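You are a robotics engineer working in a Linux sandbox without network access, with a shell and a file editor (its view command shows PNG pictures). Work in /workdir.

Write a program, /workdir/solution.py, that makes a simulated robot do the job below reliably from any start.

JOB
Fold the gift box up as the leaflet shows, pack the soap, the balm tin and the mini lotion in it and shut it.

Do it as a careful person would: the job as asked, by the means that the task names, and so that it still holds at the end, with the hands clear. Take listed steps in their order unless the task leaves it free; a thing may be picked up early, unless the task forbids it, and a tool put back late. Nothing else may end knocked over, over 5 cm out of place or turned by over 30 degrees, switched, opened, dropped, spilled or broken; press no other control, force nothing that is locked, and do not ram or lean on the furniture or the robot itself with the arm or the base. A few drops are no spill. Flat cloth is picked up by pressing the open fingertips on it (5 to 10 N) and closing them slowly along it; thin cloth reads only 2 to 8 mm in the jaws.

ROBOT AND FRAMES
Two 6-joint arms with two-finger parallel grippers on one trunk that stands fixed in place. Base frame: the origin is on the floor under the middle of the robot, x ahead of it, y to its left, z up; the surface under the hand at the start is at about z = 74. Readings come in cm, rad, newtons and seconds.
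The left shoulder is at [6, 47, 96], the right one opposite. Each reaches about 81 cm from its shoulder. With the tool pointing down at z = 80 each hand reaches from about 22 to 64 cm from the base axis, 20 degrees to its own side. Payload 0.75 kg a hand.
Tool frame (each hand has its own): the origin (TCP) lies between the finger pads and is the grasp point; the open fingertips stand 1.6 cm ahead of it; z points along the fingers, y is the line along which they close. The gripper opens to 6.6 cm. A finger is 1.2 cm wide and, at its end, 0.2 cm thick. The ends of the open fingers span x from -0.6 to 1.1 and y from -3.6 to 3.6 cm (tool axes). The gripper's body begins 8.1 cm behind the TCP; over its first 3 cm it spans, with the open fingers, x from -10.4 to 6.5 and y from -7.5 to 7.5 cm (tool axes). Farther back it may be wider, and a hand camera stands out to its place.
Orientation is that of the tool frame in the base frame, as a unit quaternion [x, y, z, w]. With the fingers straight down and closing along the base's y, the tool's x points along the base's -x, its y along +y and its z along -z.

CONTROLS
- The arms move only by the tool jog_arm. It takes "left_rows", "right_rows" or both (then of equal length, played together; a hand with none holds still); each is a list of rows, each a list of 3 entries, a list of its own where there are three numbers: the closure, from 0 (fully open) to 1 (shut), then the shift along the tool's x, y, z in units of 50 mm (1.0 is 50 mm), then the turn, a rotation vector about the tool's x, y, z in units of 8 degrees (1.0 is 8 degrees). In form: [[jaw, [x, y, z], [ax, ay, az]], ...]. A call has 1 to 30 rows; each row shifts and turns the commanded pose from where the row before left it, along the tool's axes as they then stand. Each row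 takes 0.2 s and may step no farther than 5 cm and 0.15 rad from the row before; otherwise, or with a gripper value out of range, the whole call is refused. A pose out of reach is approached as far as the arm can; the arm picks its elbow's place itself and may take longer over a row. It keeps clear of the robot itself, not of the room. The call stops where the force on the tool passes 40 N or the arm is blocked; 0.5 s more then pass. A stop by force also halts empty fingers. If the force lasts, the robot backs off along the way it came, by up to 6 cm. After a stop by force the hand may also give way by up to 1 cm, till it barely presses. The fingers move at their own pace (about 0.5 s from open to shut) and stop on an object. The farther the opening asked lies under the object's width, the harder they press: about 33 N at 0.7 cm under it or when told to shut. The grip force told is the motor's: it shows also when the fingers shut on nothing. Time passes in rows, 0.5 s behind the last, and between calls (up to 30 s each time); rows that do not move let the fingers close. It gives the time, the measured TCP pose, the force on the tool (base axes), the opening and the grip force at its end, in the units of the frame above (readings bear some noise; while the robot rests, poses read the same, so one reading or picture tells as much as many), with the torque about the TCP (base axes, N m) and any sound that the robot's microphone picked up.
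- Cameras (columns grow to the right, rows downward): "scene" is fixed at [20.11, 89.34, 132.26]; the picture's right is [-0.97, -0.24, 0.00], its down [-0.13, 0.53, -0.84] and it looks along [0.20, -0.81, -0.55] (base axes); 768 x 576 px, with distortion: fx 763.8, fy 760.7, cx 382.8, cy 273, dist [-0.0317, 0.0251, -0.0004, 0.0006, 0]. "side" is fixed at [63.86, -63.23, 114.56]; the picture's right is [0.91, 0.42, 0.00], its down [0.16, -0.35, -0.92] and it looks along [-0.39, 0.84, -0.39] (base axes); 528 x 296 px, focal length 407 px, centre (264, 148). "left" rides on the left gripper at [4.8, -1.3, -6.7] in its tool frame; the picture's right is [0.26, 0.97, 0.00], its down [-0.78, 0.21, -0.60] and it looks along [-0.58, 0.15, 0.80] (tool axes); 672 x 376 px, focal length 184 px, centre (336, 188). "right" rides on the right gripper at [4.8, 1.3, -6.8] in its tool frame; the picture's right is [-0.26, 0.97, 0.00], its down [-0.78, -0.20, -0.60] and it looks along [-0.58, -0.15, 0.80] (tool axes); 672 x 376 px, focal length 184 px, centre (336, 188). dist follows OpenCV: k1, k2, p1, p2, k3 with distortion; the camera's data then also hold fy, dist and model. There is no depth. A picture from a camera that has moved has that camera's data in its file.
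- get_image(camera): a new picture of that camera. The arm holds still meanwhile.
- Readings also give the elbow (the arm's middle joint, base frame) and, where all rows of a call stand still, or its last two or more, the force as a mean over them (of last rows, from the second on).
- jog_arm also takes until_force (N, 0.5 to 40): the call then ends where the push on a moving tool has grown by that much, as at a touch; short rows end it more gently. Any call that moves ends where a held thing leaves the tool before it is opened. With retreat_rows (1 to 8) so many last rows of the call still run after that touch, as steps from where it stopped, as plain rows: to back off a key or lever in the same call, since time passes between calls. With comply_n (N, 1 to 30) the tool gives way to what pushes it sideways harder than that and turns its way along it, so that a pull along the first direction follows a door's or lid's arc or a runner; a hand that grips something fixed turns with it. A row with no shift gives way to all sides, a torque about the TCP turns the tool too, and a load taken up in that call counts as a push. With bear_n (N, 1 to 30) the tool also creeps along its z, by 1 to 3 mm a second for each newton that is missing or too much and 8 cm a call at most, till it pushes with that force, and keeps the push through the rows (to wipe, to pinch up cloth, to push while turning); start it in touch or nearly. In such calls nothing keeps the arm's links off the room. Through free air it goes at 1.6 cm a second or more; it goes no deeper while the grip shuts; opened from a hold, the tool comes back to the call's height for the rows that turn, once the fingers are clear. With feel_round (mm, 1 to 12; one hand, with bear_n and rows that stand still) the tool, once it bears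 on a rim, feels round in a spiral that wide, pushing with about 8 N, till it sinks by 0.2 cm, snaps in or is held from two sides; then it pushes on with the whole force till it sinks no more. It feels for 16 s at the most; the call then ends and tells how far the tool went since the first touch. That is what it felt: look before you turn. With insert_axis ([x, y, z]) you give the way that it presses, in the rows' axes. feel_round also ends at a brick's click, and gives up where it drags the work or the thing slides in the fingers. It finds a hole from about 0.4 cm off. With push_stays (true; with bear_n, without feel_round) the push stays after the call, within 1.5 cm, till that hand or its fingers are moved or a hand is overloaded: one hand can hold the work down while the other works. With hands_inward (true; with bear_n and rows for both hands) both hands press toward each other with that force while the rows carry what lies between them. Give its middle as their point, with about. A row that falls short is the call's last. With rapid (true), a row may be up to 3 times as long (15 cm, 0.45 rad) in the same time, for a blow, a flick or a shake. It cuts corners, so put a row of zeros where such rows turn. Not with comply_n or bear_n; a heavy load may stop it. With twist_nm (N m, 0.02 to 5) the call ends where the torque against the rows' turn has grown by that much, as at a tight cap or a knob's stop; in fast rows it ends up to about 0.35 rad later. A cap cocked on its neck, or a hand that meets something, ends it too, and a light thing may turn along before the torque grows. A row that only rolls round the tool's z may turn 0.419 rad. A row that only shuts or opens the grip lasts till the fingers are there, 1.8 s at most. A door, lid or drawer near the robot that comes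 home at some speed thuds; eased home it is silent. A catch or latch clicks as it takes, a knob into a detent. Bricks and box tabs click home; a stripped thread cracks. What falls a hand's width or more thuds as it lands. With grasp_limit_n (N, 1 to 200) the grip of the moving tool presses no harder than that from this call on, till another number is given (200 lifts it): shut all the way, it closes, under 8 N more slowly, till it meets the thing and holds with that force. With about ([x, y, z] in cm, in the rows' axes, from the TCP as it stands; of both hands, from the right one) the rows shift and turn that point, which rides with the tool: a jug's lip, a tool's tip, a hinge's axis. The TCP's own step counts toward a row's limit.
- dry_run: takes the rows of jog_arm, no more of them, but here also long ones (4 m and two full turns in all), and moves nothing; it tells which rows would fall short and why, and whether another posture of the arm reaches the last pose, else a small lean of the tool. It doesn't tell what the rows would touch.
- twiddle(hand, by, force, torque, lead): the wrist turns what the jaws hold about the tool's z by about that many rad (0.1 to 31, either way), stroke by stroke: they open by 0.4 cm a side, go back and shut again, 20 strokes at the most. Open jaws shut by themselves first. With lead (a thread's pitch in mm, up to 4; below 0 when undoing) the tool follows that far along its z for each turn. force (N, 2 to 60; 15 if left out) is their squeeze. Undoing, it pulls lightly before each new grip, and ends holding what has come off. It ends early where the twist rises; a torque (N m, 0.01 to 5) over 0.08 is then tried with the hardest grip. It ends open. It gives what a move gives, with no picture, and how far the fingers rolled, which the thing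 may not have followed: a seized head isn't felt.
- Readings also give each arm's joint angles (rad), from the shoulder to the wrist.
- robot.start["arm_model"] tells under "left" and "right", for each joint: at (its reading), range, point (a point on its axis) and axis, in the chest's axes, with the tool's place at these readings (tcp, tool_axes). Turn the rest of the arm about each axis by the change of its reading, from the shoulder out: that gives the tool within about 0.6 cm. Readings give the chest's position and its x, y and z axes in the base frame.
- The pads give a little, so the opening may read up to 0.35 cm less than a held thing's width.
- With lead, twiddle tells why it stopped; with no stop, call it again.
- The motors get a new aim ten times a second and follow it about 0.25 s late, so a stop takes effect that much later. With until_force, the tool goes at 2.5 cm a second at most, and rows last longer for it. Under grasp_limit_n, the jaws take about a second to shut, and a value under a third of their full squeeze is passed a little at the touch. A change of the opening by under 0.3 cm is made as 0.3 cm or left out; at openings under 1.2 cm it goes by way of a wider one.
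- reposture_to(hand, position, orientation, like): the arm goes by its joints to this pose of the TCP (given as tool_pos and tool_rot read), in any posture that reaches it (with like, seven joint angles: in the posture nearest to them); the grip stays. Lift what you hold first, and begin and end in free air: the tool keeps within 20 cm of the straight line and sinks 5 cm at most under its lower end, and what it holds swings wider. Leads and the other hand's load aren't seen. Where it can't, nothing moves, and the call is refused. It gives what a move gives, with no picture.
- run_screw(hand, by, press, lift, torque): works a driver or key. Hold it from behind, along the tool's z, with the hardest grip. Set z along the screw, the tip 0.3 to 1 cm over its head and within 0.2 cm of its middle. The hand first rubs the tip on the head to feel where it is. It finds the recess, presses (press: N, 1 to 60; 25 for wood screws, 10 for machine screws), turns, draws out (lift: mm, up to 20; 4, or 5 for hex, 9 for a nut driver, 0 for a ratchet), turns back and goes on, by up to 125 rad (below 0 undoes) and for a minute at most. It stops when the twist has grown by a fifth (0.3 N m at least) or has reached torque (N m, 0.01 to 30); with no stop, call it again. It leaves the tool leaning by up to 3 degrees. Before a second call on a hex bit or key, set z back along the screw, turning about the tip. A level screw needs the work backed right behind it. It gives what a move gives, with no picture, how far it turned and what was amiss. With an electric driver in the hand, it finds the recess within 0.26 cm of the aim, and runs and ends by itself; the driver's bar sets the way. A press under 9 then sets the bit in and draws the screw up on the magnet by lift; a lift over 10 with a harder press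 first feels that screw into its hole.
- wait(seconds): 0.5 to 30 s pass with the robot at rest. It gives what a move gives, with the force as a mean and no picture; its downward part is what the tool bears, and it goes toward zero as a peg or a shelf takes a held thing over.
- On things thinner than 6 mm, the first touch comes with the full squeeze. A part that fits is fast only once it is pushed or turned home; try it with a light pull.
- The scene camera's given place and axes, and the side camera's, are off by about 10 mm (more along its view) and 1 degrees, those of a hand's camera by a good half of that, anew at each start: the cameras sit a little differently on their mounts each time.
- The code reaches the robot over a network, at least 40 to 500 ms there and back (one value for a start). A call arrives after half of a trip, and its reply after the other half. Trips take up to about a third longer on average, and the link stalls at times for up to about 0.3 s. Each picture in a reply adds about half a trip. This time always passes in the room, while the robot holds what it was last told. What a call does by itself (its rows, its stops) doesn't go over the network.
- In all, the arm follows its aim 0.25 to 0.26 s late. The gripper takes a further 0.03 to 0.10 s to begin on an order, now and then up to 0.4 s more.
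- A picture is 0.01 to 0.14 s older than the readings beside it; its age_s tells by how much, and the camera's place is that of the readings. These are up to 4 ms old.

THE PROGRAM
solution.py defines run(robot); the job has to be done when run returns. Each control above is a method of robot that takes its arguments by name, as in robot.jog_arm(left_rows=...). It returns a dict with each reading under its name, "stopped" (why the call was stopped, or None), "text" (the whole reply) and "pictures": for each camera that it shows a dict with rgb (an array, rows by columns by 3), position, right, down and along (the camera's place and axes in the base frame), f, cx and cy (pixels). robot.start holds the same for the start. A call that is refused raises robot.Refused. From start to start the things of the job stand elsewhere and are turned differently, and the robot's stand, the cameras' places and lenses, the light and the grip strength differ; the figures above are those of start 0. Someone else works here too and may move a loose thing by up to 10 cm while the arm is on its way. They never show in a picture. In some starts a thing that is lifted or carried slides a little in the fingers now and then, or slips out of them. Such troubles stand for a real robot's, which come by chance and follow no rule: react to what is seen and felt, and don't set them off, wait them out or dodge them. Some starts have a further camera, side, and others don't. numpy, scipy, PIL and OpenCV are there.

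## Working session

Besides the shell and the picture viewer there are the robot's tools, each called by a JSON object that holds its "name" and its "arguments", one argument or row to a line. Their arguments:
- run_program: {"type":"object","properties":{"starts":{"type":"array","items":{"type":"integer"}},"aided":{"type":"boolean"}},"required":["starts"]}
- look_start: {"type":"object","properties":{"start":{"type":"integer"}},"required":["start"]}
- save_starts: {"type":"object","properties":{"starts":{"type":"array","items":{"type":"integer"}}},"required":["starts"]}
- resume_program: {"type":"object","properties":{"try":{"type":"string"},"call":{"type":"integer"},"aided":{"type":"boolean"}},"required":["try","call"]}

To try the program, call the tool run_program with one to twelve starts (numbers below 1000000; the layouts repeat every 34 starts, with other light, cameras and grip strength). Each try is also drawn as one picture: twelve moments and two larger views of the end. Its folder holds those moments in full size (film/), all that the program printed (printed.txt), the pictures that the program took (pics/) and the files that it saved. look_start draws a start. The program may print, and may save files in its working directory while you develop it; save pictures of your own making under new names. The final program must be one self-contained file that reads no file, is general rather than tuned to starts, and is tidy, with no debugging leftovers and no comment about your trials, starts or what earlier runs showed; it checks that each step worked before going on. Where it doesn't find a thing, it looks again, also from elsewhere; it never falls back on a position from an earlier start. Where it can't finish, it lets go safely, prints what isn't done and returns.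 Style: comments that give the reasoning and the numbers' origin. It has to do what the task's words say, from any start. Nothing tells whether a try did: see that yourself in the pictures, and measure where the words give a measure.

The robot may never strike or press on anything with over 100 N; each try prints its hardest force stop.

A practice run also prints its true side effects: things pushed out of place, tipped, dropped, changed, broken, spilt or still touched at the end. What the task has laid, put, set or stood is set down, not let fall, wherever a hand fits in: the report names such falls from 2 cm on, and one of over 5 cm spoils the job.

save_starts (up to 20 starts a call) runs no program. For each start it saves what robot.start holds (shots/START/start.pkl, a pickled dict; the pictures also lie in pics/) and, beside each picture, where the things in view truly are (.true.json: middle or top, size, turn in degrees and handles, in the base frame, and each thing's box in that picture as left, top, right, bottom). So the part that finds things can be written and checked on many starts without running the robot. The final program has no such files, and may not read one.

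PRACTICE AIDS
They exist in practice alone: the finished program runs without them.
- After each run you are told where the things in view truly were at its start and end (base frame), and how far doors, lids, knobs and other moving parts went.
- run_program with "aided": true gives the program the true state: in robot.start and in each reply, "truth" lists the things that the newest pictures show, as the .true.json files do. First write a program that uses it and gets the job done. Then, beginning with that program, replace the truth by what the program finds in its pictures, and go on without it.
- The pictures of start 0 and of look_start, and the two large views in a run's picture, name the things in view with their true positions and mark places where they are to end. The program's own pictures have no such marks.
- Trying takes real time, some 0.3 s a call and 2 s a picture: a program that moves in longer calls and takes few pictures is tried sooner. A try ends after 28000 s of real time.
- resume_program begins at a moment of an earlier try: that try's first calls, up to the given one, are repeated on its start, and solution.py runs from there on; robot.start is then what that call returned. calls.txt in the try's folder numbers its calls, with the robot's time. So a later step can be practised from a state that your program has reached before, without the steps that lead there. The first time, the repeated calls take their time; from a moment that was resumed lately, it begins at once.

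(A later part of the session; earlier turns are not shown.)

```bash
cd /workdir; cat src/4_folding.py
```

```text
# ------------------------------------------------------------------------------------------------ folding

class Folder(Hands):
    """The leaflet's steps. Places on the table are (x, y, heading) at which both arms reach the step's work."""

    def repeat(self, what, tries, done, act):
        """Act, which ends with a look, until done() holds. After a mishap the hands let go and look anew."""
        for _ in range(tries):
            if done():
                return
            try:
                act()
            except Bumped:
                self.let_go()
                self.overlook()
                self.look(2, 8)
        if not done():
            raise Stuck(what)

    def fold(self, crease, enough, tries, act):
        """Work a crease till it is seen to rest at enough degrees."""
        self.repeat(f'the {crease.replace("_", " ")} does not stay folded', tries,
                    lambda: self.world.angle(crease) >= enough, act)
        self.doubts = {}

    @staticmethod
    def check_pinch(arm):
        if not 0.1 < arm.width < 1.3:       # one layer of card reads 0.2, the doubled front wall 0.85
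            raise Bumped(f'the {arm.hand} hand does not have the card')

    def pinch(self, arm, point, R):
        """Take the box by one of its walls."""
        self.over(arm, point, R, TIP, 3.6)
        self.to(arm, opening=0, n=5)
        self.go()
        self.check_pinch(arm)
        self.pinching = arm

    def slide(self, x, y, yaw, tilt=0):
        """Move the pinched box, its back raised by tilt about the front wall's foot."""
        arm, foot = self.pinching, V(0, -HALF_Y - CARD / 2, 0)
        point, R = self.at(arm), self.attitude(arm)
        self.world.put(V(x, y, TABLE) + rz(yaw) @ (foot - rot(EX, tilt) @ foot), yaw, tilt)
        self.origin, self.B = self.world.box()
        self.to(arm, point, R, step=1.5)
        self.go()

    def bend(self, crease, pose, top, rest, seconds, opening, z):
        """Pinch a small panel with the left hand, turn it about its crease, hold it there and ease it back.

        pose gives the fingertips' place and orientation for an angle of the crease.
        """
        arm, start = self.left, self.world.angle(crease)
        self.doubts = {crease: (-18, 102)}
        point, R = pose(start)
        self.over(arm, point - 4 * R[:, 2], R, TIP, opening, z)
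        self.to(arm, point)
        self.go(settle=True)
        self.to(arm, opening=0, n=4)
        self.go()
        self.check_pinch(arm)
        for angle in np.linspace(start, top, 24):
            self.to(arm, *pose(angle), n=1)
        self.go()
        self.robot.wait(seconds=seconds)
        self.check_pinch(arm)
        self.world.folded(crease, rest, 4)
        self.doubts = {crease: (rest - 28, rest + 12)}
        for angle in np.linspace(top, rest, 10)[1:]:
            self.to(arm, *pose(angle), n=1)
        self.release(arm, 2.3, z)
        self.go()

    # ---- the blank goes to where both hands reach it

    def reaching(self, arm, point):
        """Fingers down, leaning toward the shoulder as far as the distance asks for."""
        way = (SHOULDER[arm.hand] - self.base(point)) * (1, 1, 0)
        angle, way = np.interp(norm(way), (50, 58, 65, 70, 75), (0, 15, 28, 40, 50)), unit(way) @ self.B
        return frame(-EZ * cosd(angle) - way * sind(angle), way)

    def drag(self, x, y, yaw):
        """Two fingers press on the flat card, far apart, and take it along against the table's friction of 0.3."""
        # On the front strip, as near to the right shoulder as keeps the hand off the robot's own platform.
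        along = next((X for X in (-6, -3, 0, 3) if self.base((X, -14.5, 0))[0] > 30), 6)
        # The card turns about the left finger, so that one presses less: its load brakes the turn.
        spots = {self.left: (V(0, 12, CARD), 8), self.right: (V(along, -14.5, CARD), 14)}
        for arm, (spot, _) in spots.items():
            R = self.reaching(arm, spot)
            self.over(arm, spot + 0.8 * EZ, R, lowest_tip(R), 0)
        for arm, (spot, force) in spots.items():
            self.to(arm, spot, force=-force * EZ)
        self.go()
        start, goal = V(*self.origin[:2], self.world.yaw), V(x, y, yaw)
        for x, y, yaw in np.linspace(start, goal, int(norm((goal - start) * (1, 1, 0.2))) + 3)[1:]:
            self.world.put((x, y, TABLE), yaw)
            self.origin, self.B = self.world.box()
            for arm, (spot, force) in spots.items():
                way = spot - self.at(arm)
                pull = 0.2 * way / max(norm(way), 0.3)
                self.to(arm, spot, self.reaching(arm, spot), force=force * (pull - EZ), n=1)
        self.go()
        for arm in self.arms:
            self.up(arm, 10)
        self.go()
        self.look(2, 8)

    def place(self, goal, cm, degrees):
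        self.repeat('the blank does not slide into reach', 12,
                    lambda: norm(self.origin[:2] - goal[:2]) < cm and abs(self.world.yaw - goal[2]) < degrees,
                    lambda: self.drag(*goal))

    def place_blank(self):
        # Not farther to the right than need be, where the board is.
        self.home = V(41.3, np.clip(self.origin[1] + 0.5, 19.5, 21.5), 2)
        self.place(self.home, 1, 3)

    # ---- the side walls

    # The left hand's lean, and where along the crease it lifts and pushes. The outer finger is the lower one.
    SIDE_WORK = {'far': (lean(12, 25), -2, 1), 'near': (lean(-9, 36), -3, 2)}

    def arc(self, hinge, out, angle, radius, inward=0, onward=0, **how):
        """The left fingertip to a point round a side wall's crease, pushing toward the crease and round it."""
        along, normal = out * cosd(angle) + EZ * sind(angle), EZ * cosd(angle) - out * sind(angle)
        self.to(self.left, hinge + along * radius + EZ * (1 - cosd(angle)) * CARD / 2,
                force=onward * normal - inward * along, **how)

    def butt(self, R, hinge, out):
        """Set the outer finger on the table beside the wall's edge, then close the jaws till it presses on the edge.

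        The jaws move it more finely than the arm could, which sticks on the table.
        """
        arm, point = self.left, hinge + out * (SIDE + 0.45)
        self.over(arm, point + 0.7 * EZ, R, lowest_tip(R, out, OPEN), OPEN, 2.5 if norm(self.at(arm) - point) < 8 else 9)
        self.to(arm, point - 0.15 * EZ, force=-2 * EZ)
        self.go()
        for squeeze in (1.2, 0.8, 0.8):
            now, point = self.at(arm, measured=True), self.at(arm)
            gap = (now - hinge) @ out - SIDE
            if gap < -0.03 and squeeze < 1:
                break
            self.to(arm, (*point[:2], max(point[2], now[2] - 0.05)), force=-5 * out - 3 * EZ,
                    opening=max(1.5, arm.width - 2 * max(gap, 0) - squeeze), n=4)
            self.go()
            arm.tip = lowest_tip(R, out, arm.width)
        arm.meant = arm.q

    def pry(self, end, height):
        """No fingertip gets under flat card, so lift the wall's edge by friction till the crease keeps a gap.

        The pad's friction on card is about 0.35, so the 11 N on the edge carry the 3 N that the crease resists
        with; the holding hand pushes back with half of it. Tells whether the edge stayed on the finger.
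        """
        (R, y, _), out, holder = self.SIDE_WORK[end], EX * SIDES[end], self.right
        self.butt(R, out * HALF_X + EY * y, out)
        hinge, weight = self.at(self.left) - out * SIDE, holder.force[2] * EZ
        self.to(holder, force=weight + 5.5 * out, n=3)
        self.arc(hinge, out, 0, SIDE, 7.7, -3, n=1)
        rise, missing, held = 0, height, True
        for _ in range(3):
            if held and missing > 0.15:
                full = rise + missing
                while rise < full:      # slowly at first, while the joints' friction turns round
                    rise = min(rise + 0.1 + 0.4 * min(rise, 0.8), full)
                    self.arc(hinge, out, math.degrees(rise / SIDE), SIDE, min(11, 7.7 + 3.3 * rise),
                             min(1.2 + 0.4 * rise, 10 * rise - 2), n=1)
                self.go()
                now = self.at(self.left, measured=True)
                held, missing = norm(now - hinge) > SIDE - 0.8, height - now[2]
        rest = max(3, 0.55 * math.degrees(rise / SIDE) - 4)
        self.to(holder, force=weight, n=3)
        self.arc(hinge, out, rest, SIDE, 4.4, n=4)
        self.arc(hinge, out, rest, SIDE + 0.9, tip=lowest_tip(R, out, OPEN), opening=OPEN, n=3)
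        self.go()
        return held

    def swing(self, end, *stages):
        """Swing a side wall up on the finger through these (angle, radius), with the force that its crease asks.

        From the arm's lag, the crease resists with 5 N cm, and 0.16 more for each degree.
        """
        out = EX * SIDES[end]
        for angle, radius in stages:
            self.arc(out * HALF_X + EY * self.SIDE_WORK[end][2], out, angle, radius,
                     3 * (angle < 35), (5 + 0.16 * angle) / np.interp(angle, (68, 92), (4.5, 3.8)))

    def scoop(self, end):
        """Slide the fingertip into the gap and lift the wall."""
        (R, _, y), out = self.SIDE_WORK[end], EX * SIDES[end]
        self.butt(R, out * HALF_X + EY * y, out)
        self.swing(end, (3, 4.1), (10, 4.1), (20, 4), (30, 3.9), (40, 3.7), (55, 3.6), (68, 3.6))
        self.go()

    def overbend(self, end):
        """Press the wall over as far as its ears allow, 142 degrees, and let it come back slowly."""
        out = EX * SIDES[end]
        hinge = out * HALF_X + EY * self.SIDE_WORK[end][2]
        self.swing(end, *((angle, 3.9) for angle in range(80, 141, 12)))
        self.arc(hinge, out, 142, 3.9, 0, 10.5)     # 12 N would bend the ears backward
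        self.go()
        self.robot.wait(seconds=25)
        for angle in (135, 122, 110, *range(103, 65, -6)):
            self.arc(hinge, out, angle, 4, 0, max(0, angle - 85) / 10, n=1)
        self.arc(hinge, out, 62, 6.4)
        self.up(self.left)
        self.go()
        for ear in ('_front_ear', '_back_ear'):
            self.world.folded(end + ear, -4, 5)

    def raise_side(self, end):
        crease, out, (R, _, y) = end + '_side', EX * SIDES[end], self.SIDE_WORK[end]
        height = 1.7        # cm at the edge, or 22 degrees, of which 6 stay

        def act():
            nonlocal height
            self.place(self.home + (-0.3, 0, 2), 1.5, 6)
            self.hold(self.right, -1, -6, lean(-20, -42), 22)
            self.doubts = {crease: (0, 100)}
            angle = min(self.world.angle(crease), 80) - 12
            if angle > 3:
                self.over(self.left, out * (HALF_X + 6.4 * cosd(angle)) + EY * y + EZ * 6.4 * sind(angle),
                          R, lowest_tip(R, out, OPEN), OPEN)
                self.arc(out * HALF_X + EY * y, out, angle, 3.9)
                self.swing(end, *((a, 3.8) for a in np.arange(angle + 12, 75, 12)))
            else:
                held = self.pry(end, height)
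                self.look()
                if not held or height < 1.3:        # a slip undoes the set: go up in smaller stages
                    height = height + 0.8 if held else max(1.1, height - 0.35)
                    return
                self.scoop(end)
                self.look()
                if self.world.angle(crease) < 45:
                    return
            self.overbend(end)
            self.look()

        self.fold(crease, 76, 12, act)

    def raise_sides(self):
        self.raise_side('far')
        self.up(self.left)
        self.left.travel(self.base((-11.5, 9, 9)), self.B @ self.SIDE_WORK['near'][0], TIP, OPEN)
        self.raise_side('near')

    # ---- the ears

    def fold_ear(self, end, which):
        s, e, crease = SIDES[end], 1 if which == 'back' else -1, f'{end}_{which}_ear'
        up, inward = V(s * cosd(86), 0, sind(86)), V(-s * sind(86), 0, cosd(86))    # the side walls rest at about 85

        def pose(angle):
            along = e * EY * cosd(angle) + inward * sind(angle)
            return (V(s * HALF_X, e * EAR_Y, CARD / 2) + 2.7 * up + 4.5 * along,
                    frame(along * sind(11) - up * cosd(11), s * along))

        def act():
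            self.place(self.home + (-0.8, 0, 3), 2, 7)
            self.hold(self.right, 0, -15.4, lean(0, -34, EY), 18)
            self.bend(crease, pose, 150, 88, 4, 4, 9)
            self.world.folded(end + '_side', self.world.angle(end + '_side'), 4)
            self.look()

        self.fold(crease, 75, 4, act)

    def fold_ears(self):
        for end, which in (('far', 'back'), ('near', 'back'), ('near', 'front'), ('far', 'front')):
            self.fold_ear(end, which)

    # ---- the front wall

    def crease_front(self):
        """The right hand holds the front strip flat while the left tips the box over it by the near wall."""
        hinge, point, R = V(0, -HALF_Y, CARD / 2), V(-8.9, 0, 1.9), rot(EY, -4) @ lean(0, 36)

        def swing(start, end, n, **options):
            for angle in np.linspace(start, end, n + 1)[1:]:
                self.to(self.left, hinge + rot(EX, angle) @ (point - hinge), rot(EX, angle) @ R, n=1)
            self.go(**options)

        def act():
            self.park(self.right)
            self.pinch(self.left, point, R)
            self.slide(*self.home)
            self.hold(self.right, 5.5, -15.3, lean(-16, -31, EY), 15)
            self.doubts = {'front_wall': (0, 60)}
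            swing(0, 74, 11)
            self.robot.wait(seconds=6)
            swing(74, 36, 6)        # where the crease carries nothing, so that the holder can leave
            self.up(self.right, 3)
            self.to(self.right, (5.5, -18, 11))
            self.go()
            # If the wall has slid in the fingers, the box lands early: a light grip lets it slide back.
            self.to(self.left, n=2)
            swing(36, 0, 9, grasp_limit_n=5)
            self.world.folded('front_wall', 30, 5)
            self.right.travel(V(36, -8, 88), self.B @ self.attitude(self.right))
            self.to(self.left, n=2)
            self.go(grasp_limit_n=200)
            self.slide(38.5, 12.5, 13)
            self.release(self.left, 3.3, back=0)
            self.go()
            self.look(1, 3)

        self.fold('front_wall', 22, 5, act)

    @staticmethod
    def roll(wall, strip):
        """The right hand's inner finger on the inner wall: the front wall raised, and the strip turned in, so far.

        The finger stays 3.3 cm out on the inner wall; a shorter lever jams on the ears. Meanwhile the jaws open,
        so that the outer finger comes down outside the front wall.
        """
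        def along(angle):
            return rot(EX, -angle) @ -EY

        inward = along(180 + strip)
        point = (FRONT * EZ + TOP * along(90 + np.clip(strip - 10, 0, 90)) + 3.3 * along(90 + strip)
                 - inward * CARD / 2)
        opening = np.interp(strip, (0, 60, 100, 160), (0, point[1] + 1.8, point[1] + 1, point[1] + 0.8))
        angle = min(45, np.interp(strip, (0, 40, 100, 160), (45, 28, 10, -3)) + 90 - wall)
        R = rot(EX, angle) @ rot(EY, -np.interp(angle, (10, 45), (27, 10))) @ DOWN      # clear of the left hand
        force = 22 / (3.3 + TOP * (strip < 100) + FRONT * (wall < 91))      # these creases resist with 22 N cm
        Q = rot(EX, 90 - wall)
        return dict(point=V(-2.5, -HALF_Y, CARD / 2) + Q @ point, R=R, opening=opening,
                    tip=TIP + EY * np.sign(R[1, 1]) * opening / 2, force=force * Q @ inward)

    def roll_strip(self):
        wall = self.world.angle('front_wall') - 7
        strip = max(0, self.world.angle('wall_top') + self.world.angle('inner_wall'))
        self.expect_front((52, 36, 60), 3)     # where they come to rest if this fails
        self.hold(self.left, -0.5, 4.3, lean(3, 38), 20)
        start = self.roll(wall, strip)
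        way_in = V(0, 2.3, -0.3) if strip < 30 else 4 * start['R'][:, 2]
        self.over(self.right, start['point'] - way_in, start['R'], start['tip'], start['opening'], 11)
        for angle in np.linspace(wall, 90, 5):
            self.to(self.right, **self.roll(angle, strip), n=3)
        for angle in np.arange(160, strip + 5, -20)[::-1]:
            self.to(self.right, **self.roll(91, angle), n=3)
        self.go()

    def seat_tabs(self):
        """The right hand pinches the doubled wall, and the left one presses its top till both tabs click.

        The top slopes up to its inner edge, where alone a push has a lever: the left fingertips lie across it.
        """
        left, right = self.arms
        point, edge = V(-2.5, -6.56, 2.4), V(6.3, -6.15, 5.1)
        # The tabs drag on the floor, so the finger rises as the jaws shut: its friction lifts them.
        self.to(right, point + 0.2 * EZ, tip=TIP, force=2 * EZ, opening=0, n=5)
        self.to(right, point, rot(EY, -36) @ DOWN, n=5)
        self.go()
        self.to(right, n=2)
        self.go(grasp_limit_n=12)       # enough against the crease, and the inner wall can still slide
        self.over(left, edge + EZ, lean(21, 11), TIP, 0)
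        for force in (14, 22, 30):
            if self.clicks < 2:
                self.to(left, edge, force=-force * EZ)
                self.go()
        self.up(left, 7)
        self.to(left, (9, 0, 10))
        self.go()
        self.release(right)
        self.go(grasp_limit_n=200)

    def expect_front(self, angles, spread):
        for crease, angle in zip(('front_wall', 'wall_top', 'inner_wall'), angles):
            self.world.folded(crease, angle, spread)

    def roll_front(self):
        def act():
            self.clicks, self.doubts = 0, {'inner_wall': (0, 112), 'front_wall': (30, 96)}
            if self.world.angle('front_wall') < 85:
                self.roll_strip()
            else:
                self.pinch(self.right, V(-2.5, -6.56, 2.4), rot(EY, -36) @ DOWN)
            self.seat_tabs()
            if self.clicks:
                self.doubts = {'front_wall': (30, 96)}
                self.expect_front((90, 80, 100), 0.1)
                for end in SIDES:       # the wall draws the ears down, and with them the side walls upright
                    self.world.folded(end + '_side', 89, 0.1)
                    self.world.folded(end + '_front_ear', 90, 0.1)
            self.overlook()
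            self.look(1, 3)

        self.repeat('the front wall does not lock', 4, lambda: self.clicks and self.world.angle('front_wall') > 84, act)
        self.expect_front((90, 80, 100), 0.1)
        self.doubts = {}

    # ---- the back wall, the wings and the flap

    def present(self, x, y, yaw, tilt=0):
        """The right hand takes the front wall, leaning away from the lid's work, and sets the box ready."""
        if self.pinching is not self.right:
            self.pinch(self.right, V(-4, -6.56, 2.7), rot(EY, -36) @ DOWN)
        elif norm(self.origin[:2] - (x, y)) < 1 and abs(self.B[2, 1] - sind(tilt)) < 0.06:
            return
        self.slide(x, y, yaw, tilt)
        self.look_at_lid()

    def look_at_lid(self):
        self.overlook()
        for crease, spread in (('back_wall', 6), ('lid', 4), ('flap', 8)):
            self.world.folded(crease, self.world.angle(crease), spread)
        self.look(1, 3)

    def raise_back(self):
        """The box is tipped so that the left finger gets under the flap, and that pushes lid and back wall up."""
        left, right = self.arms
        foot, hinge = V(0, -HALF_Y - CARD / 2, 0), V(0, HALF_Y, CARD / 2)

        def act():
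            self.present(42, 13, 5)
            self.doubts = {'back_wall': (0, 72)}
            point, R = self.at(right), self.attitude(right)

            def move(tilt, angle, n, push=0):
                Q = rot(EX, tilt)
                self.to(right, foot + Q @ (point - foot), Q @ R, n=n)
                self.to(left, foot + Q @ (hinge + rot(EX, angle) @ V(0, 19, -CARD / 2) - foot),
                        force=rot(EX, tilt + angle) @ EZ * push, n=n)

            left.travel(self.base((0, 31, 22)), self.B @ lean(0, 45, EY), TIP, 0)
            self.to(left, (0, 31, 14))
            self.go(settle=True)
            self.to(left, (0, 32, 8))
            self.to(right, foot + rot(EX, 20) @ (point - foot), rot(EX, 20) @ R)
            self.go()
            self.to(left, (0, 25, 8))
            self.go()
            for tilt, angle in ((20, 5), (20, 15), (20, 25), (15, 40), (8, 57), (0, 75), (0, 87), (0, 99)):
                move(tilt, angle, 3, 1)
            self.go()
            self.robot.wait(seconds=8)
            for angle in range(90, 39, -10):
                move(0, angle, 2)
            self.to(left, (0, 26, 16))
            self.look_at_lid()

        self.fold('back_wall', 28, 3, act)

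    def lid(self, more=0):
        """The middle of the lid's crease, the way to its free edge, and its normal, if the back wall gives by more."""
        back = self.world.angle('back_wall') + more
        Q = rot(EX, back + self.world.angle('lid'))
        return V(0, HALF_Y, CARD / 2) + rot(EX, back) @ EY * BACK, Q @ EY, Q @ EZ

    def fold_wing(self, end):
        s, crease = SIDES[end], end + '_wing'

        def pose(angle):
            hinge, along, normal = self.lid()
            out = s * EX * cosd(angle) + normal * sind(angle)
            return hinge + 9.2 * along + s * EX * WING_X + 2.6 * out, frame(-along * cosd(33) - out * sind(33), -out)

        def act():
            self.present(43, 13, 14, 16)    # tipped, since the hand has to come along the lid from above
            self.bend(crease, pose, 150, 88, 20, 5.3, 21)
            self.look_at_lid()

        self.fold(crease, 82, 4, act)

    def fold_flap(self):
        def pose(angle):        # near the end the lid is pulled back, so that the hand doesn't come out level
            back = min(0, 38 - self.world.angle('back_wall'))
            hinge, along, normal = self.lid(np.interp(angle, (60, 110), (0, back)))
            out = along * cosd(angle) + normal * sind(angle)
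            return hinge + LID * along + 2 * EX + 1.6 * out, frame(EX * sind(5) - out * cosd(5), -EX)

        def act():
            self.present(41, 14, 5)
            self.bend('flap', pose, 110, 66, 2, 5.3, 21)
            self.look_at_lid()

        self.fold('flap', 45, 4, act)

    def fold_lid_tabs(self):
        self.fold_wing('far')
        self.fold_wing('near')
        self.fold_flap()
```

```bash
cd /workdir; cat src/5_job.py
```

```text
# ---------------------------------------------------------------------------------------- packing and shutting

class Job(Folder):
    # Side by side, each with its length along X. They leave room for a finger beside each, and keep 1 cm from the
    # side walls and the front wall, where the wings and the flap come down.
    PLACES = {'soap': (-3.2, -1.4), 'tin': (4.4, -1.4), 'lotion': (0.5, 3.7)}
    GRIP = 0.7      # height of the fingertips over what a thing lies on
    # For things at the end of the reach, the mildest first: the hand's lean along the thing and across it, and a
    # skew of the jaws, which turn the thing as they shut.
    GRIPS = sorted(itertools.product(range(-40, 41, 8), range(-12, 13, 6), range(-36, 37, 12)),
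                   key=lambda grip: np.abs(grip) @ (1, 3, 1.5))

    def sweep(self, arm, y, leans):
        """Pictures of the table round y. The fingers leave only a strip of the view free, so the hand pans outward."""
        self.up(arm, 21)
        for outward in leans:
            arm.travel(V(38, y, 95), lean(-outward, 0, -EX), TIP, OPEN)
            self.go(settle=True)
            yield self.picture(arm.hand)

    def locate(self, name):
        """The point under a thing and its heading, looked for from place to place."""
        for arm, y in ((self.right, -8), (self.left, 14), (self.right, -28), (self.left, 34)):
            self.park(self.left if arm is self.right else self.right)
            for cam in self.sweep(arm, y, (20, 0, 38)):
                if found := find_lying(cam, name, V(44, y), 26):
                    return found
            if found := find_lying(self.picture('scene'), name, V(44, 0), 40):
                return found
        raise Stuck(f'the {name} is not to be seen')

    def turn_lengthwise(self, name, under, yaw):
        """Far out, the hand has to lean, and can then grip only what points toward the shoulder.

        A fingertip pushes the thing's farther end outward; it pivots a fifth of its length short of its middle.
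        """
        arm, (length, width, _) = self.right, GOODS[name][0]
        outward, along = unit((under - SHOULDER['right']) * (1, 1, 0)), rz(yaw) @ EX
        along *= np.sign(along @ outward)
        sense = np.sign(np.cross(along, outward)[2])
        lever = (0.7 * length - 1) * along - (width / 2 + 1) * rz(90 * sense) @ along + 0.8 * EZ
        path = [self.local(under - 0.2 * length * along + rz(sense * angle) @ lever) for angle in range(0, 51, 10)]
        path = [(point, R) for point in path for R in [self.reaching(arm, point)]
                if arm.reaches(self.base(point), self.B @ R)]
        if name == 'tin' or along @ outward > cosd(25) or len(path) < 3:
            raise Stuck(f'the {name} is out of reach')
        self.over(arm, *path[0], lowest_tip(path[0][1]), 0)
        for pose in (*path[1:], path[-2]):
            self.to(arm, *pose, n=2)
        self.up(arm)
        self.go()

    def lies_packed(self, name, under, yaw):
        """On the floor, and clear of where the wings and the flap come down."""
        length, width, _ = GOODS[name][0]
        c, s = abs(cosd(yaw - self.world.yaw)), abs(sind(yaw - self.world.yaw))
        half = V(length, width) / 2 if name == 'tin' else V(length * c + width * s, length * s + width * c) / 2
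        middle = self.local(under)[:2]
        return all(middle - half > (-7.9, -5.4)) and all(middle + half < (7.9, 6.8))

    def bare_spot(self):
        """Bare table that both hands reach, with as much room round it as a thing and the open fingers need."""
        cams = [self.picture('scene'), *self.sweep(self.right, -2, (0, 20))]
        views = [top_view(cam, cam['tone'], V(38, 0, TABLE), 22, 0.5) for cam in cams]
        bare = np.any([is_table(cv2.blur(tone, (3, 3))) for tone, _ in views], 0)
        room, cells = cv2.distanceTransform(bare.astype(np.uint8), cv2.DIST_L2, 5) * 0.5, views[0][1]
        left, right = (np.linalg.norm((cells - shoulder)[..., :2], axis=2) for shoulder in SHOULDER.values())
        far = np.maximum(left + 5, right)       # the left hand has to stand upright there
        score = np.minimum(room, 6) - 0.05 * far - 9 * ((far > 62) | (cells[..., 0] < 30))
        return cells.reshape(-1, 3)[score.argmax()]

    def plan(self, arm, name, under, yaw, goal):
        """The most upright grip that reaches both the thing and the goal: the hand's orientation at each, or None."""
        def reaches(point, R):
            return arm.reaches(point + self.GRIP * EZ, R) and arm.reaches(point + 7 * EZ, R)

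        def bearing(point):
            return math.degrees(math.atan2(*(point - SHOULDER[arm.hand])[1::-1]))

        def twist(point, R):
            return abs(arm.solve(point + self.GRIP * EZ, R)[5])

        into_box = goal[2] > TABLE
        for along, across, skew in self.GRIPS[:1] if into_box else self.GRIPS:
            if (GOODS[name][0][1] + 1.2 * abs(sind(skew))) / cosd(skew) > OPEN - 1:
                continue
            pairs = []
            for heading in range(0, 360, 30) if name == 'tin' else (yaw, yaw + 180):
                pick = rz(heading + skew) @ rot(EX, across) @ rot(EY, along) @ DOWN
                puts = ([self.B @ DOWN, self.B @ rz(180) @ DOWN] if into_box
                        else [rz(bearing(goal) - bearing(under)) @ pick])
                pairs += [(pick, put) for put in puts if reaches(under, pick) and reaches(goal, put)]
            if pairs:
                return min(pairs, key=lambda pair: twist(under, pair[0]) + twist(goal, pair[1]))
        return None

    def hover(self, arm, name, under, R):
        """Go over a thing and look at it from close by."""
        self.over(arm, self.local(under + 6.2 * EZ), self.B.T @ R, TIP, OPEN)
        return self.spot(arm, name, under)

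    def spot(self, arm, name, under):
        """Find a thing where it is expected, or near by. Seen aslant, a poor likeness right there has to do."""
        cam = self.picture(arm.hand)
        return (find_good(cam, name, under, 1.2, 0.65) or find_lying(cam, name, under, 12)
                or find_good(cam, name, under, 1.2, 0.48))

    def lift_to(self, arm, point, R):
        """Carry low, in case the thing slips out: 1.2 cm over the walls, or over the other things."""
        height = 6.9 if arm is self.left else 5
        self.up(arm, height)
        arm.travel(V(*point[:2], TABLE + height), R)
        self.go(settle=True)

    def lower(self, arm, point, R):
        self.over(arm, point, R, TIP, None, 0)
        if self.at(arm, measured=True)[2] > point[2] + 1:
            raise Bumped('something is in the way')

    def set_down(self, arm, point, R):
        self.lower(arm, point + 0.5 * EZ, R)
        self.to(arm, point, force=-2 * EZ)
        self.go()
        self.to(arm, opening=arm.width + 0.9, n=3)
        self.up(arm, 10)
        self.go()

    def check_box(self):
        """Before a thing is lowered into it: the box is still where it was."""
        was = self.origin
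        self.world.moved(1, 3)
        seen = self.world.explain([self.picture('scene'), self.picture('left')], {}, False)
        self.origin, self.B = self.world.box()
        if not seen or norm(self.origin - was) > 1.5:
            raise Bumped('the box has moved')

    @staticmethod
    def check_grip(arm, name):
        if not -0.7 < arm.width - GOODS[name][0][1] < 1.2:
            raise Bumped(f'the {name} is not in the hand')

    def carry(self, arm, name, under, goal, pick, put):
        """Take a thing across its width and set it down at goal; after a mishap, where it came from."""
        grip = EZ * max(self.GRIP, 0.2 + abs(pick[2, 1]) * OPEN / 2 + abs(pick[2, 0]) * 0.6)
        point, R = self.local(goal + grip), self.B.T @ put
        self.lower(arm, self.local(under + grip), self.B.T @ pick)
        self.to(arm, opening=0, n=4)
        self.go()
        self.check_grip(arm, name)
        try:
            self.lift_to(arm, goal, put)
            if goal[2] > TABLE:
                self.check_box()
            self.check_grip(arm, name)
            self.set_down(arm, point, R)
        except Bumped:
            if arm.opening == 0 and arm.width > 2:
                arm.restart(arm.sent)
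                self.lift_to(arm, under, pick)
                self.set_down(arm, self.local(under + grip), self.B.T @ pick)
            raise

    def stand_box(self, x, y, yaw):
        """Have the box stand free at about this place."""
        def act():
            self.present(x, y, yaw)
            self.release(self.right)
            self.go()
            self.look_at_lid()

        self.repeat('the box does not stay in place', 3, lambda: not self.pinching
                    and norm(self.origin[:2] - (x, y)) < 2.5 and abs(self.world.yaw - yaw) < 8, act)

    def advance(self, name, found):
        """Bring a thing one stage on. Gives where it is then seen, and whether it was set down in the box.

        Only the right hand reaches the board and only the left one stands upright over the box, so they relay.
        """
        left, right = self.arms
        goal = self.base((*self.PLACES[name], CARD))
        arm = left if self.plan(left, name, *found, goal) else right
        self.park(right if arm is left else left)
        if arm is right:
            goal = self.bare_spot()
        for _ in range(3):
            was, plan = found[0], self.plan(arm, name, *found, goal)
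            if not plan:
                if arm is right:
                    self.turn_lengthwise(name, *found)
                return self.spot(arm, name, was), False
            found = self.hover(arm, name, was, plan[0])
            if not found:
                break
            plan = self.plan(arm, name, *found, goal)
            if plan and norm((found[0] - was)[:2]) < 1.5:
                self.carry(arm, name, found[0], goal, *plan)
                return self.spot(arm, name, goal), arm is left
        return found, False

    def pack_good(self, name):
        found = None
        for _ in range(12):
            try:
                self.stand_box(39, 17.5, 15)        # leaves bare table before it
                found, boxed = self.advance(name, found or self.locate(name))
                if boxed and found and self.lies_packed(name, *found):
                    return
            except Bumped:
                found = None
                self.let_go()
                self.look_at_lid()
        raise Stuck(f'the {name} is not in the box')

    def pack(self):
        missing = list(GOODS)
        for _ in range(3):
            for name in missing:
                self.pack_good(name)
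            self.left.travel(self.base((0, 2, 14)), self.B @ rz(90) @ DOWN, TIP, OPEN)
            self.go(settle=True)
            cam = self.picture('left')
            found = {name: find_good(cam, name, self.base((0, 0, CARD)), 8) for name in GOODS}
            missing = [name for name in GOODS if not (found[name] and self.lies_packed(name, *found[name]))]
            if not missing:
                return
        raise Stuck(f'the {missing[0]} is not in the box')

    # ---- shutting. Angles are the lid's against the table: 0 is wide open, 180 shut.

    @staticmethod
    def on_lid(angle, radius, gap=0):
        """A point over the lid's outside. The back wall rises with the lid till it meets its ears, at 87."""
        return (V(0, HALF_Y, CARD / 2) + rot(EX, min(angle, 87)) @ EY * BACK
                + rot(EX, angle) @ V(0, radius, -CARD / 2 - gap))

    def push_lid(self, angle, start=45, back=0, n=2):
        """The left hand's front finger on the lid, ever nearer its crease, which leaves room for the right hand."""
        radius = np.interp(angle, (50, 145), (11.5, 5.3))
        R = rot(EX, -np.interp(angle, (50, 90, 150, 168), (52, 44, 44, 38))) @ DOWN
        force = rot(EX, angle) @ EZ * np.interp(angle - start, (0, 45), (0, 20)) / radius - EY * back
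        self.to(self.left, self.on_lid(angle, radius), R, TIP - EY * np.sign(R[1, 1]) * 3.5, force, n=n)

    def push_flap(self, lid, heading, force, gap=0, n=2):
        """The right fingertip on the flap, as far out as the front wall lets it.

        It pushes toward the lid's crease, so that the lid is neither drawn shut nor open.
        """
        edge, Q = self.on_lid(lid, LID, -CARD / 2), rot(EX, heading)
        point = edge + Q @ V(0, min(2.9, edge[2] - 6.3), -CARD / 2 - gap)
        self.to(self.right, point, tip=TIP - EX * np.interp(heading, (215, 235), (0, 0.6)),
                force=force * unit(self.on_lid(lid, 0) - point), n=n)

    LID_HAND = lean(-10, -45)       # the right hand, leaning out of the lid's way

    def lower_lid(self):
        """The left hand brings the lid over till the wings dip in, while the right one holds the box back."""
        left, right = self.arms
        (hinge, along, normal), start = self.lid(), self.lid_angle()
        R = rot(EX, -52) @ DOWN
        self.over(left, hinge + 16 * along - 2.6 * normal, R, TIP - EY * np.sign(R[1, 1]) * 3.5, OPEN, 21)
        self.to(left, hinge + 11.5 * along - 2.1 * normal)
        self.go(settle=True)
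        self.over(right, (0, -6.55, 5.8), self.LID_HAND, lowest_tip(self.LID_HAND), 0)
        self.to(right, (0, -6.55, 4.95), force=-18 * EZ)
        self.go()
        for angle in np.linspace(start, 144, 13):
            self.push_lid(angle, start)
            self.to(right, force=(0, np.interp(angle, (45, 90, 120, 144), (1, 5, 5, 1)), -18), n=2)
        self.go()
        self.to(right)
        self.to(right, (0, -10, 7), n=3)
        self.go()

    def tuck_flap(self, start):
        """The flap rests too far out to clear the front wall, so it is held past square while the lid goes down.

        The left hand's rear finger then stands behind the back wall and takes the push.
        """
        left, right = self.arms
        heading = start + self.world.angle('flap')
        self.push_lid(start, n=5)
        self.to(right, (0, -11, 11))
        self.go(settle=True)
        self.push_flap(start, heading, 0, gap=1.2, n=None)
        self.go(settle=True)
        for share in np.linspace(0, 1, 6):
            self.push_flap(start, heading + (262 - heading) * share, 7 * share)
            self.push_lid(start, back=4 * share)
        self.go()
        for angle in np.linspace(start, 166, 5)[1:]:        # at 163 the flap's edge passes the wall's top
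            self.push_flap(angle, np.interp(angle, (150, 162), (262, 270)), 8, n=3)
            self.push_lid(angle, back=5, n=3)
        self.go()
        self.to(right, (0, -8, 8))
        self.push_lid(166, n=3)
        self.to(right, (0, -7.5, 10))
        self.to(right, self.on_lid(166, 11.3, 1.2), tip=lowest_tip(self.LID_HAND))
        self.go()
        self.to(right, self.on_lid(166, 11.3))
        self.go()
        self.to(left, self.at(left) + (0, 1, 1.5), n=4)

    def press_lid(self):
        """Nothing stops the lid at the rim, so it is pressed only till it is level. Tells whether it got there."""
        right, level = self.right, self.on_lid(180, 11.5)
        for force in (1, 3, 5, 8):
            self.to(right, level, force=-force * EZ, n=6)
            self.go()
            above = self.at(right, measured=True)[2] - level[2]
            if above < 0.35 or above > 2.8:     # so high, the flap stands on the wall
                break
        self.robot.wait(seconds=5)
        self.up(right, 12)
        self.up(self.left, 14)
        self.go()
        return above < 0.6

    def lid_angle(self):
        return self.world.angle('back_wall') + self.world.angle('lid')

    def shut(self):
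        level = False

        def act():
            nonlocal level
            level, start = False, self.lid_angle()
            self.doubts = {'back_wall': (32, 88), 'lid': (0, 96)}
            if start < 140:
                self.lower_lid()
            else:
                R = rot(EX, -40) @ DOWN
                self.over(self.left, self.on_lid(150, 5.3) + (0, 1, 1), R, TIP - EY * np.sign(R[1, 1]) * 3.5, OPEN, 14)
                self.over(self.right, (0, -11, 11), self.LID_HAND, TIP, 0, 11)
            self.tuck_flap(np.clip(start, 150, 163))
            level = self.press_lid()
            for crease, angle in (('back_wall', 87), ('lid', 92 if level else 77), ('flap', 88)):
                self.world.folded(crease, angle, 3)
            self.park(self.right)
            self.look_at_lid()

        self.park(self.right)
        self.look_at_lid()
        # The finger tells that the lid got level, the pictures that it stayed: they show that to about 8 degrees.
        self.repeat('the lid is not shut', 4, lambda: level and self.lid_angle() > 169, act)

    def clear(self):
        self.park(self.left, 22)
        self.park(self.right)

    STEPS = ('survey', 'place_blank', 'raise_sides', 'fold_ears', 'crease_front', 'roll_front', 'raise_back',
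             'fold_lid_tabs', 'pack', 'shut', 'clear')


def run(robot):
    job = Job(robot)
    for k, step in enumerate(job.STEPS):
        try:
            getattr(job, step)()
        except (Stuck, Bumped, robot.Refused) as trouble:
            job.let_go()
            print(f'Stopped: {trouble}. Not done: {", ".join(job.STEPS[k:])}.')
            return
    print('The box is folded, packed and shut.')
```

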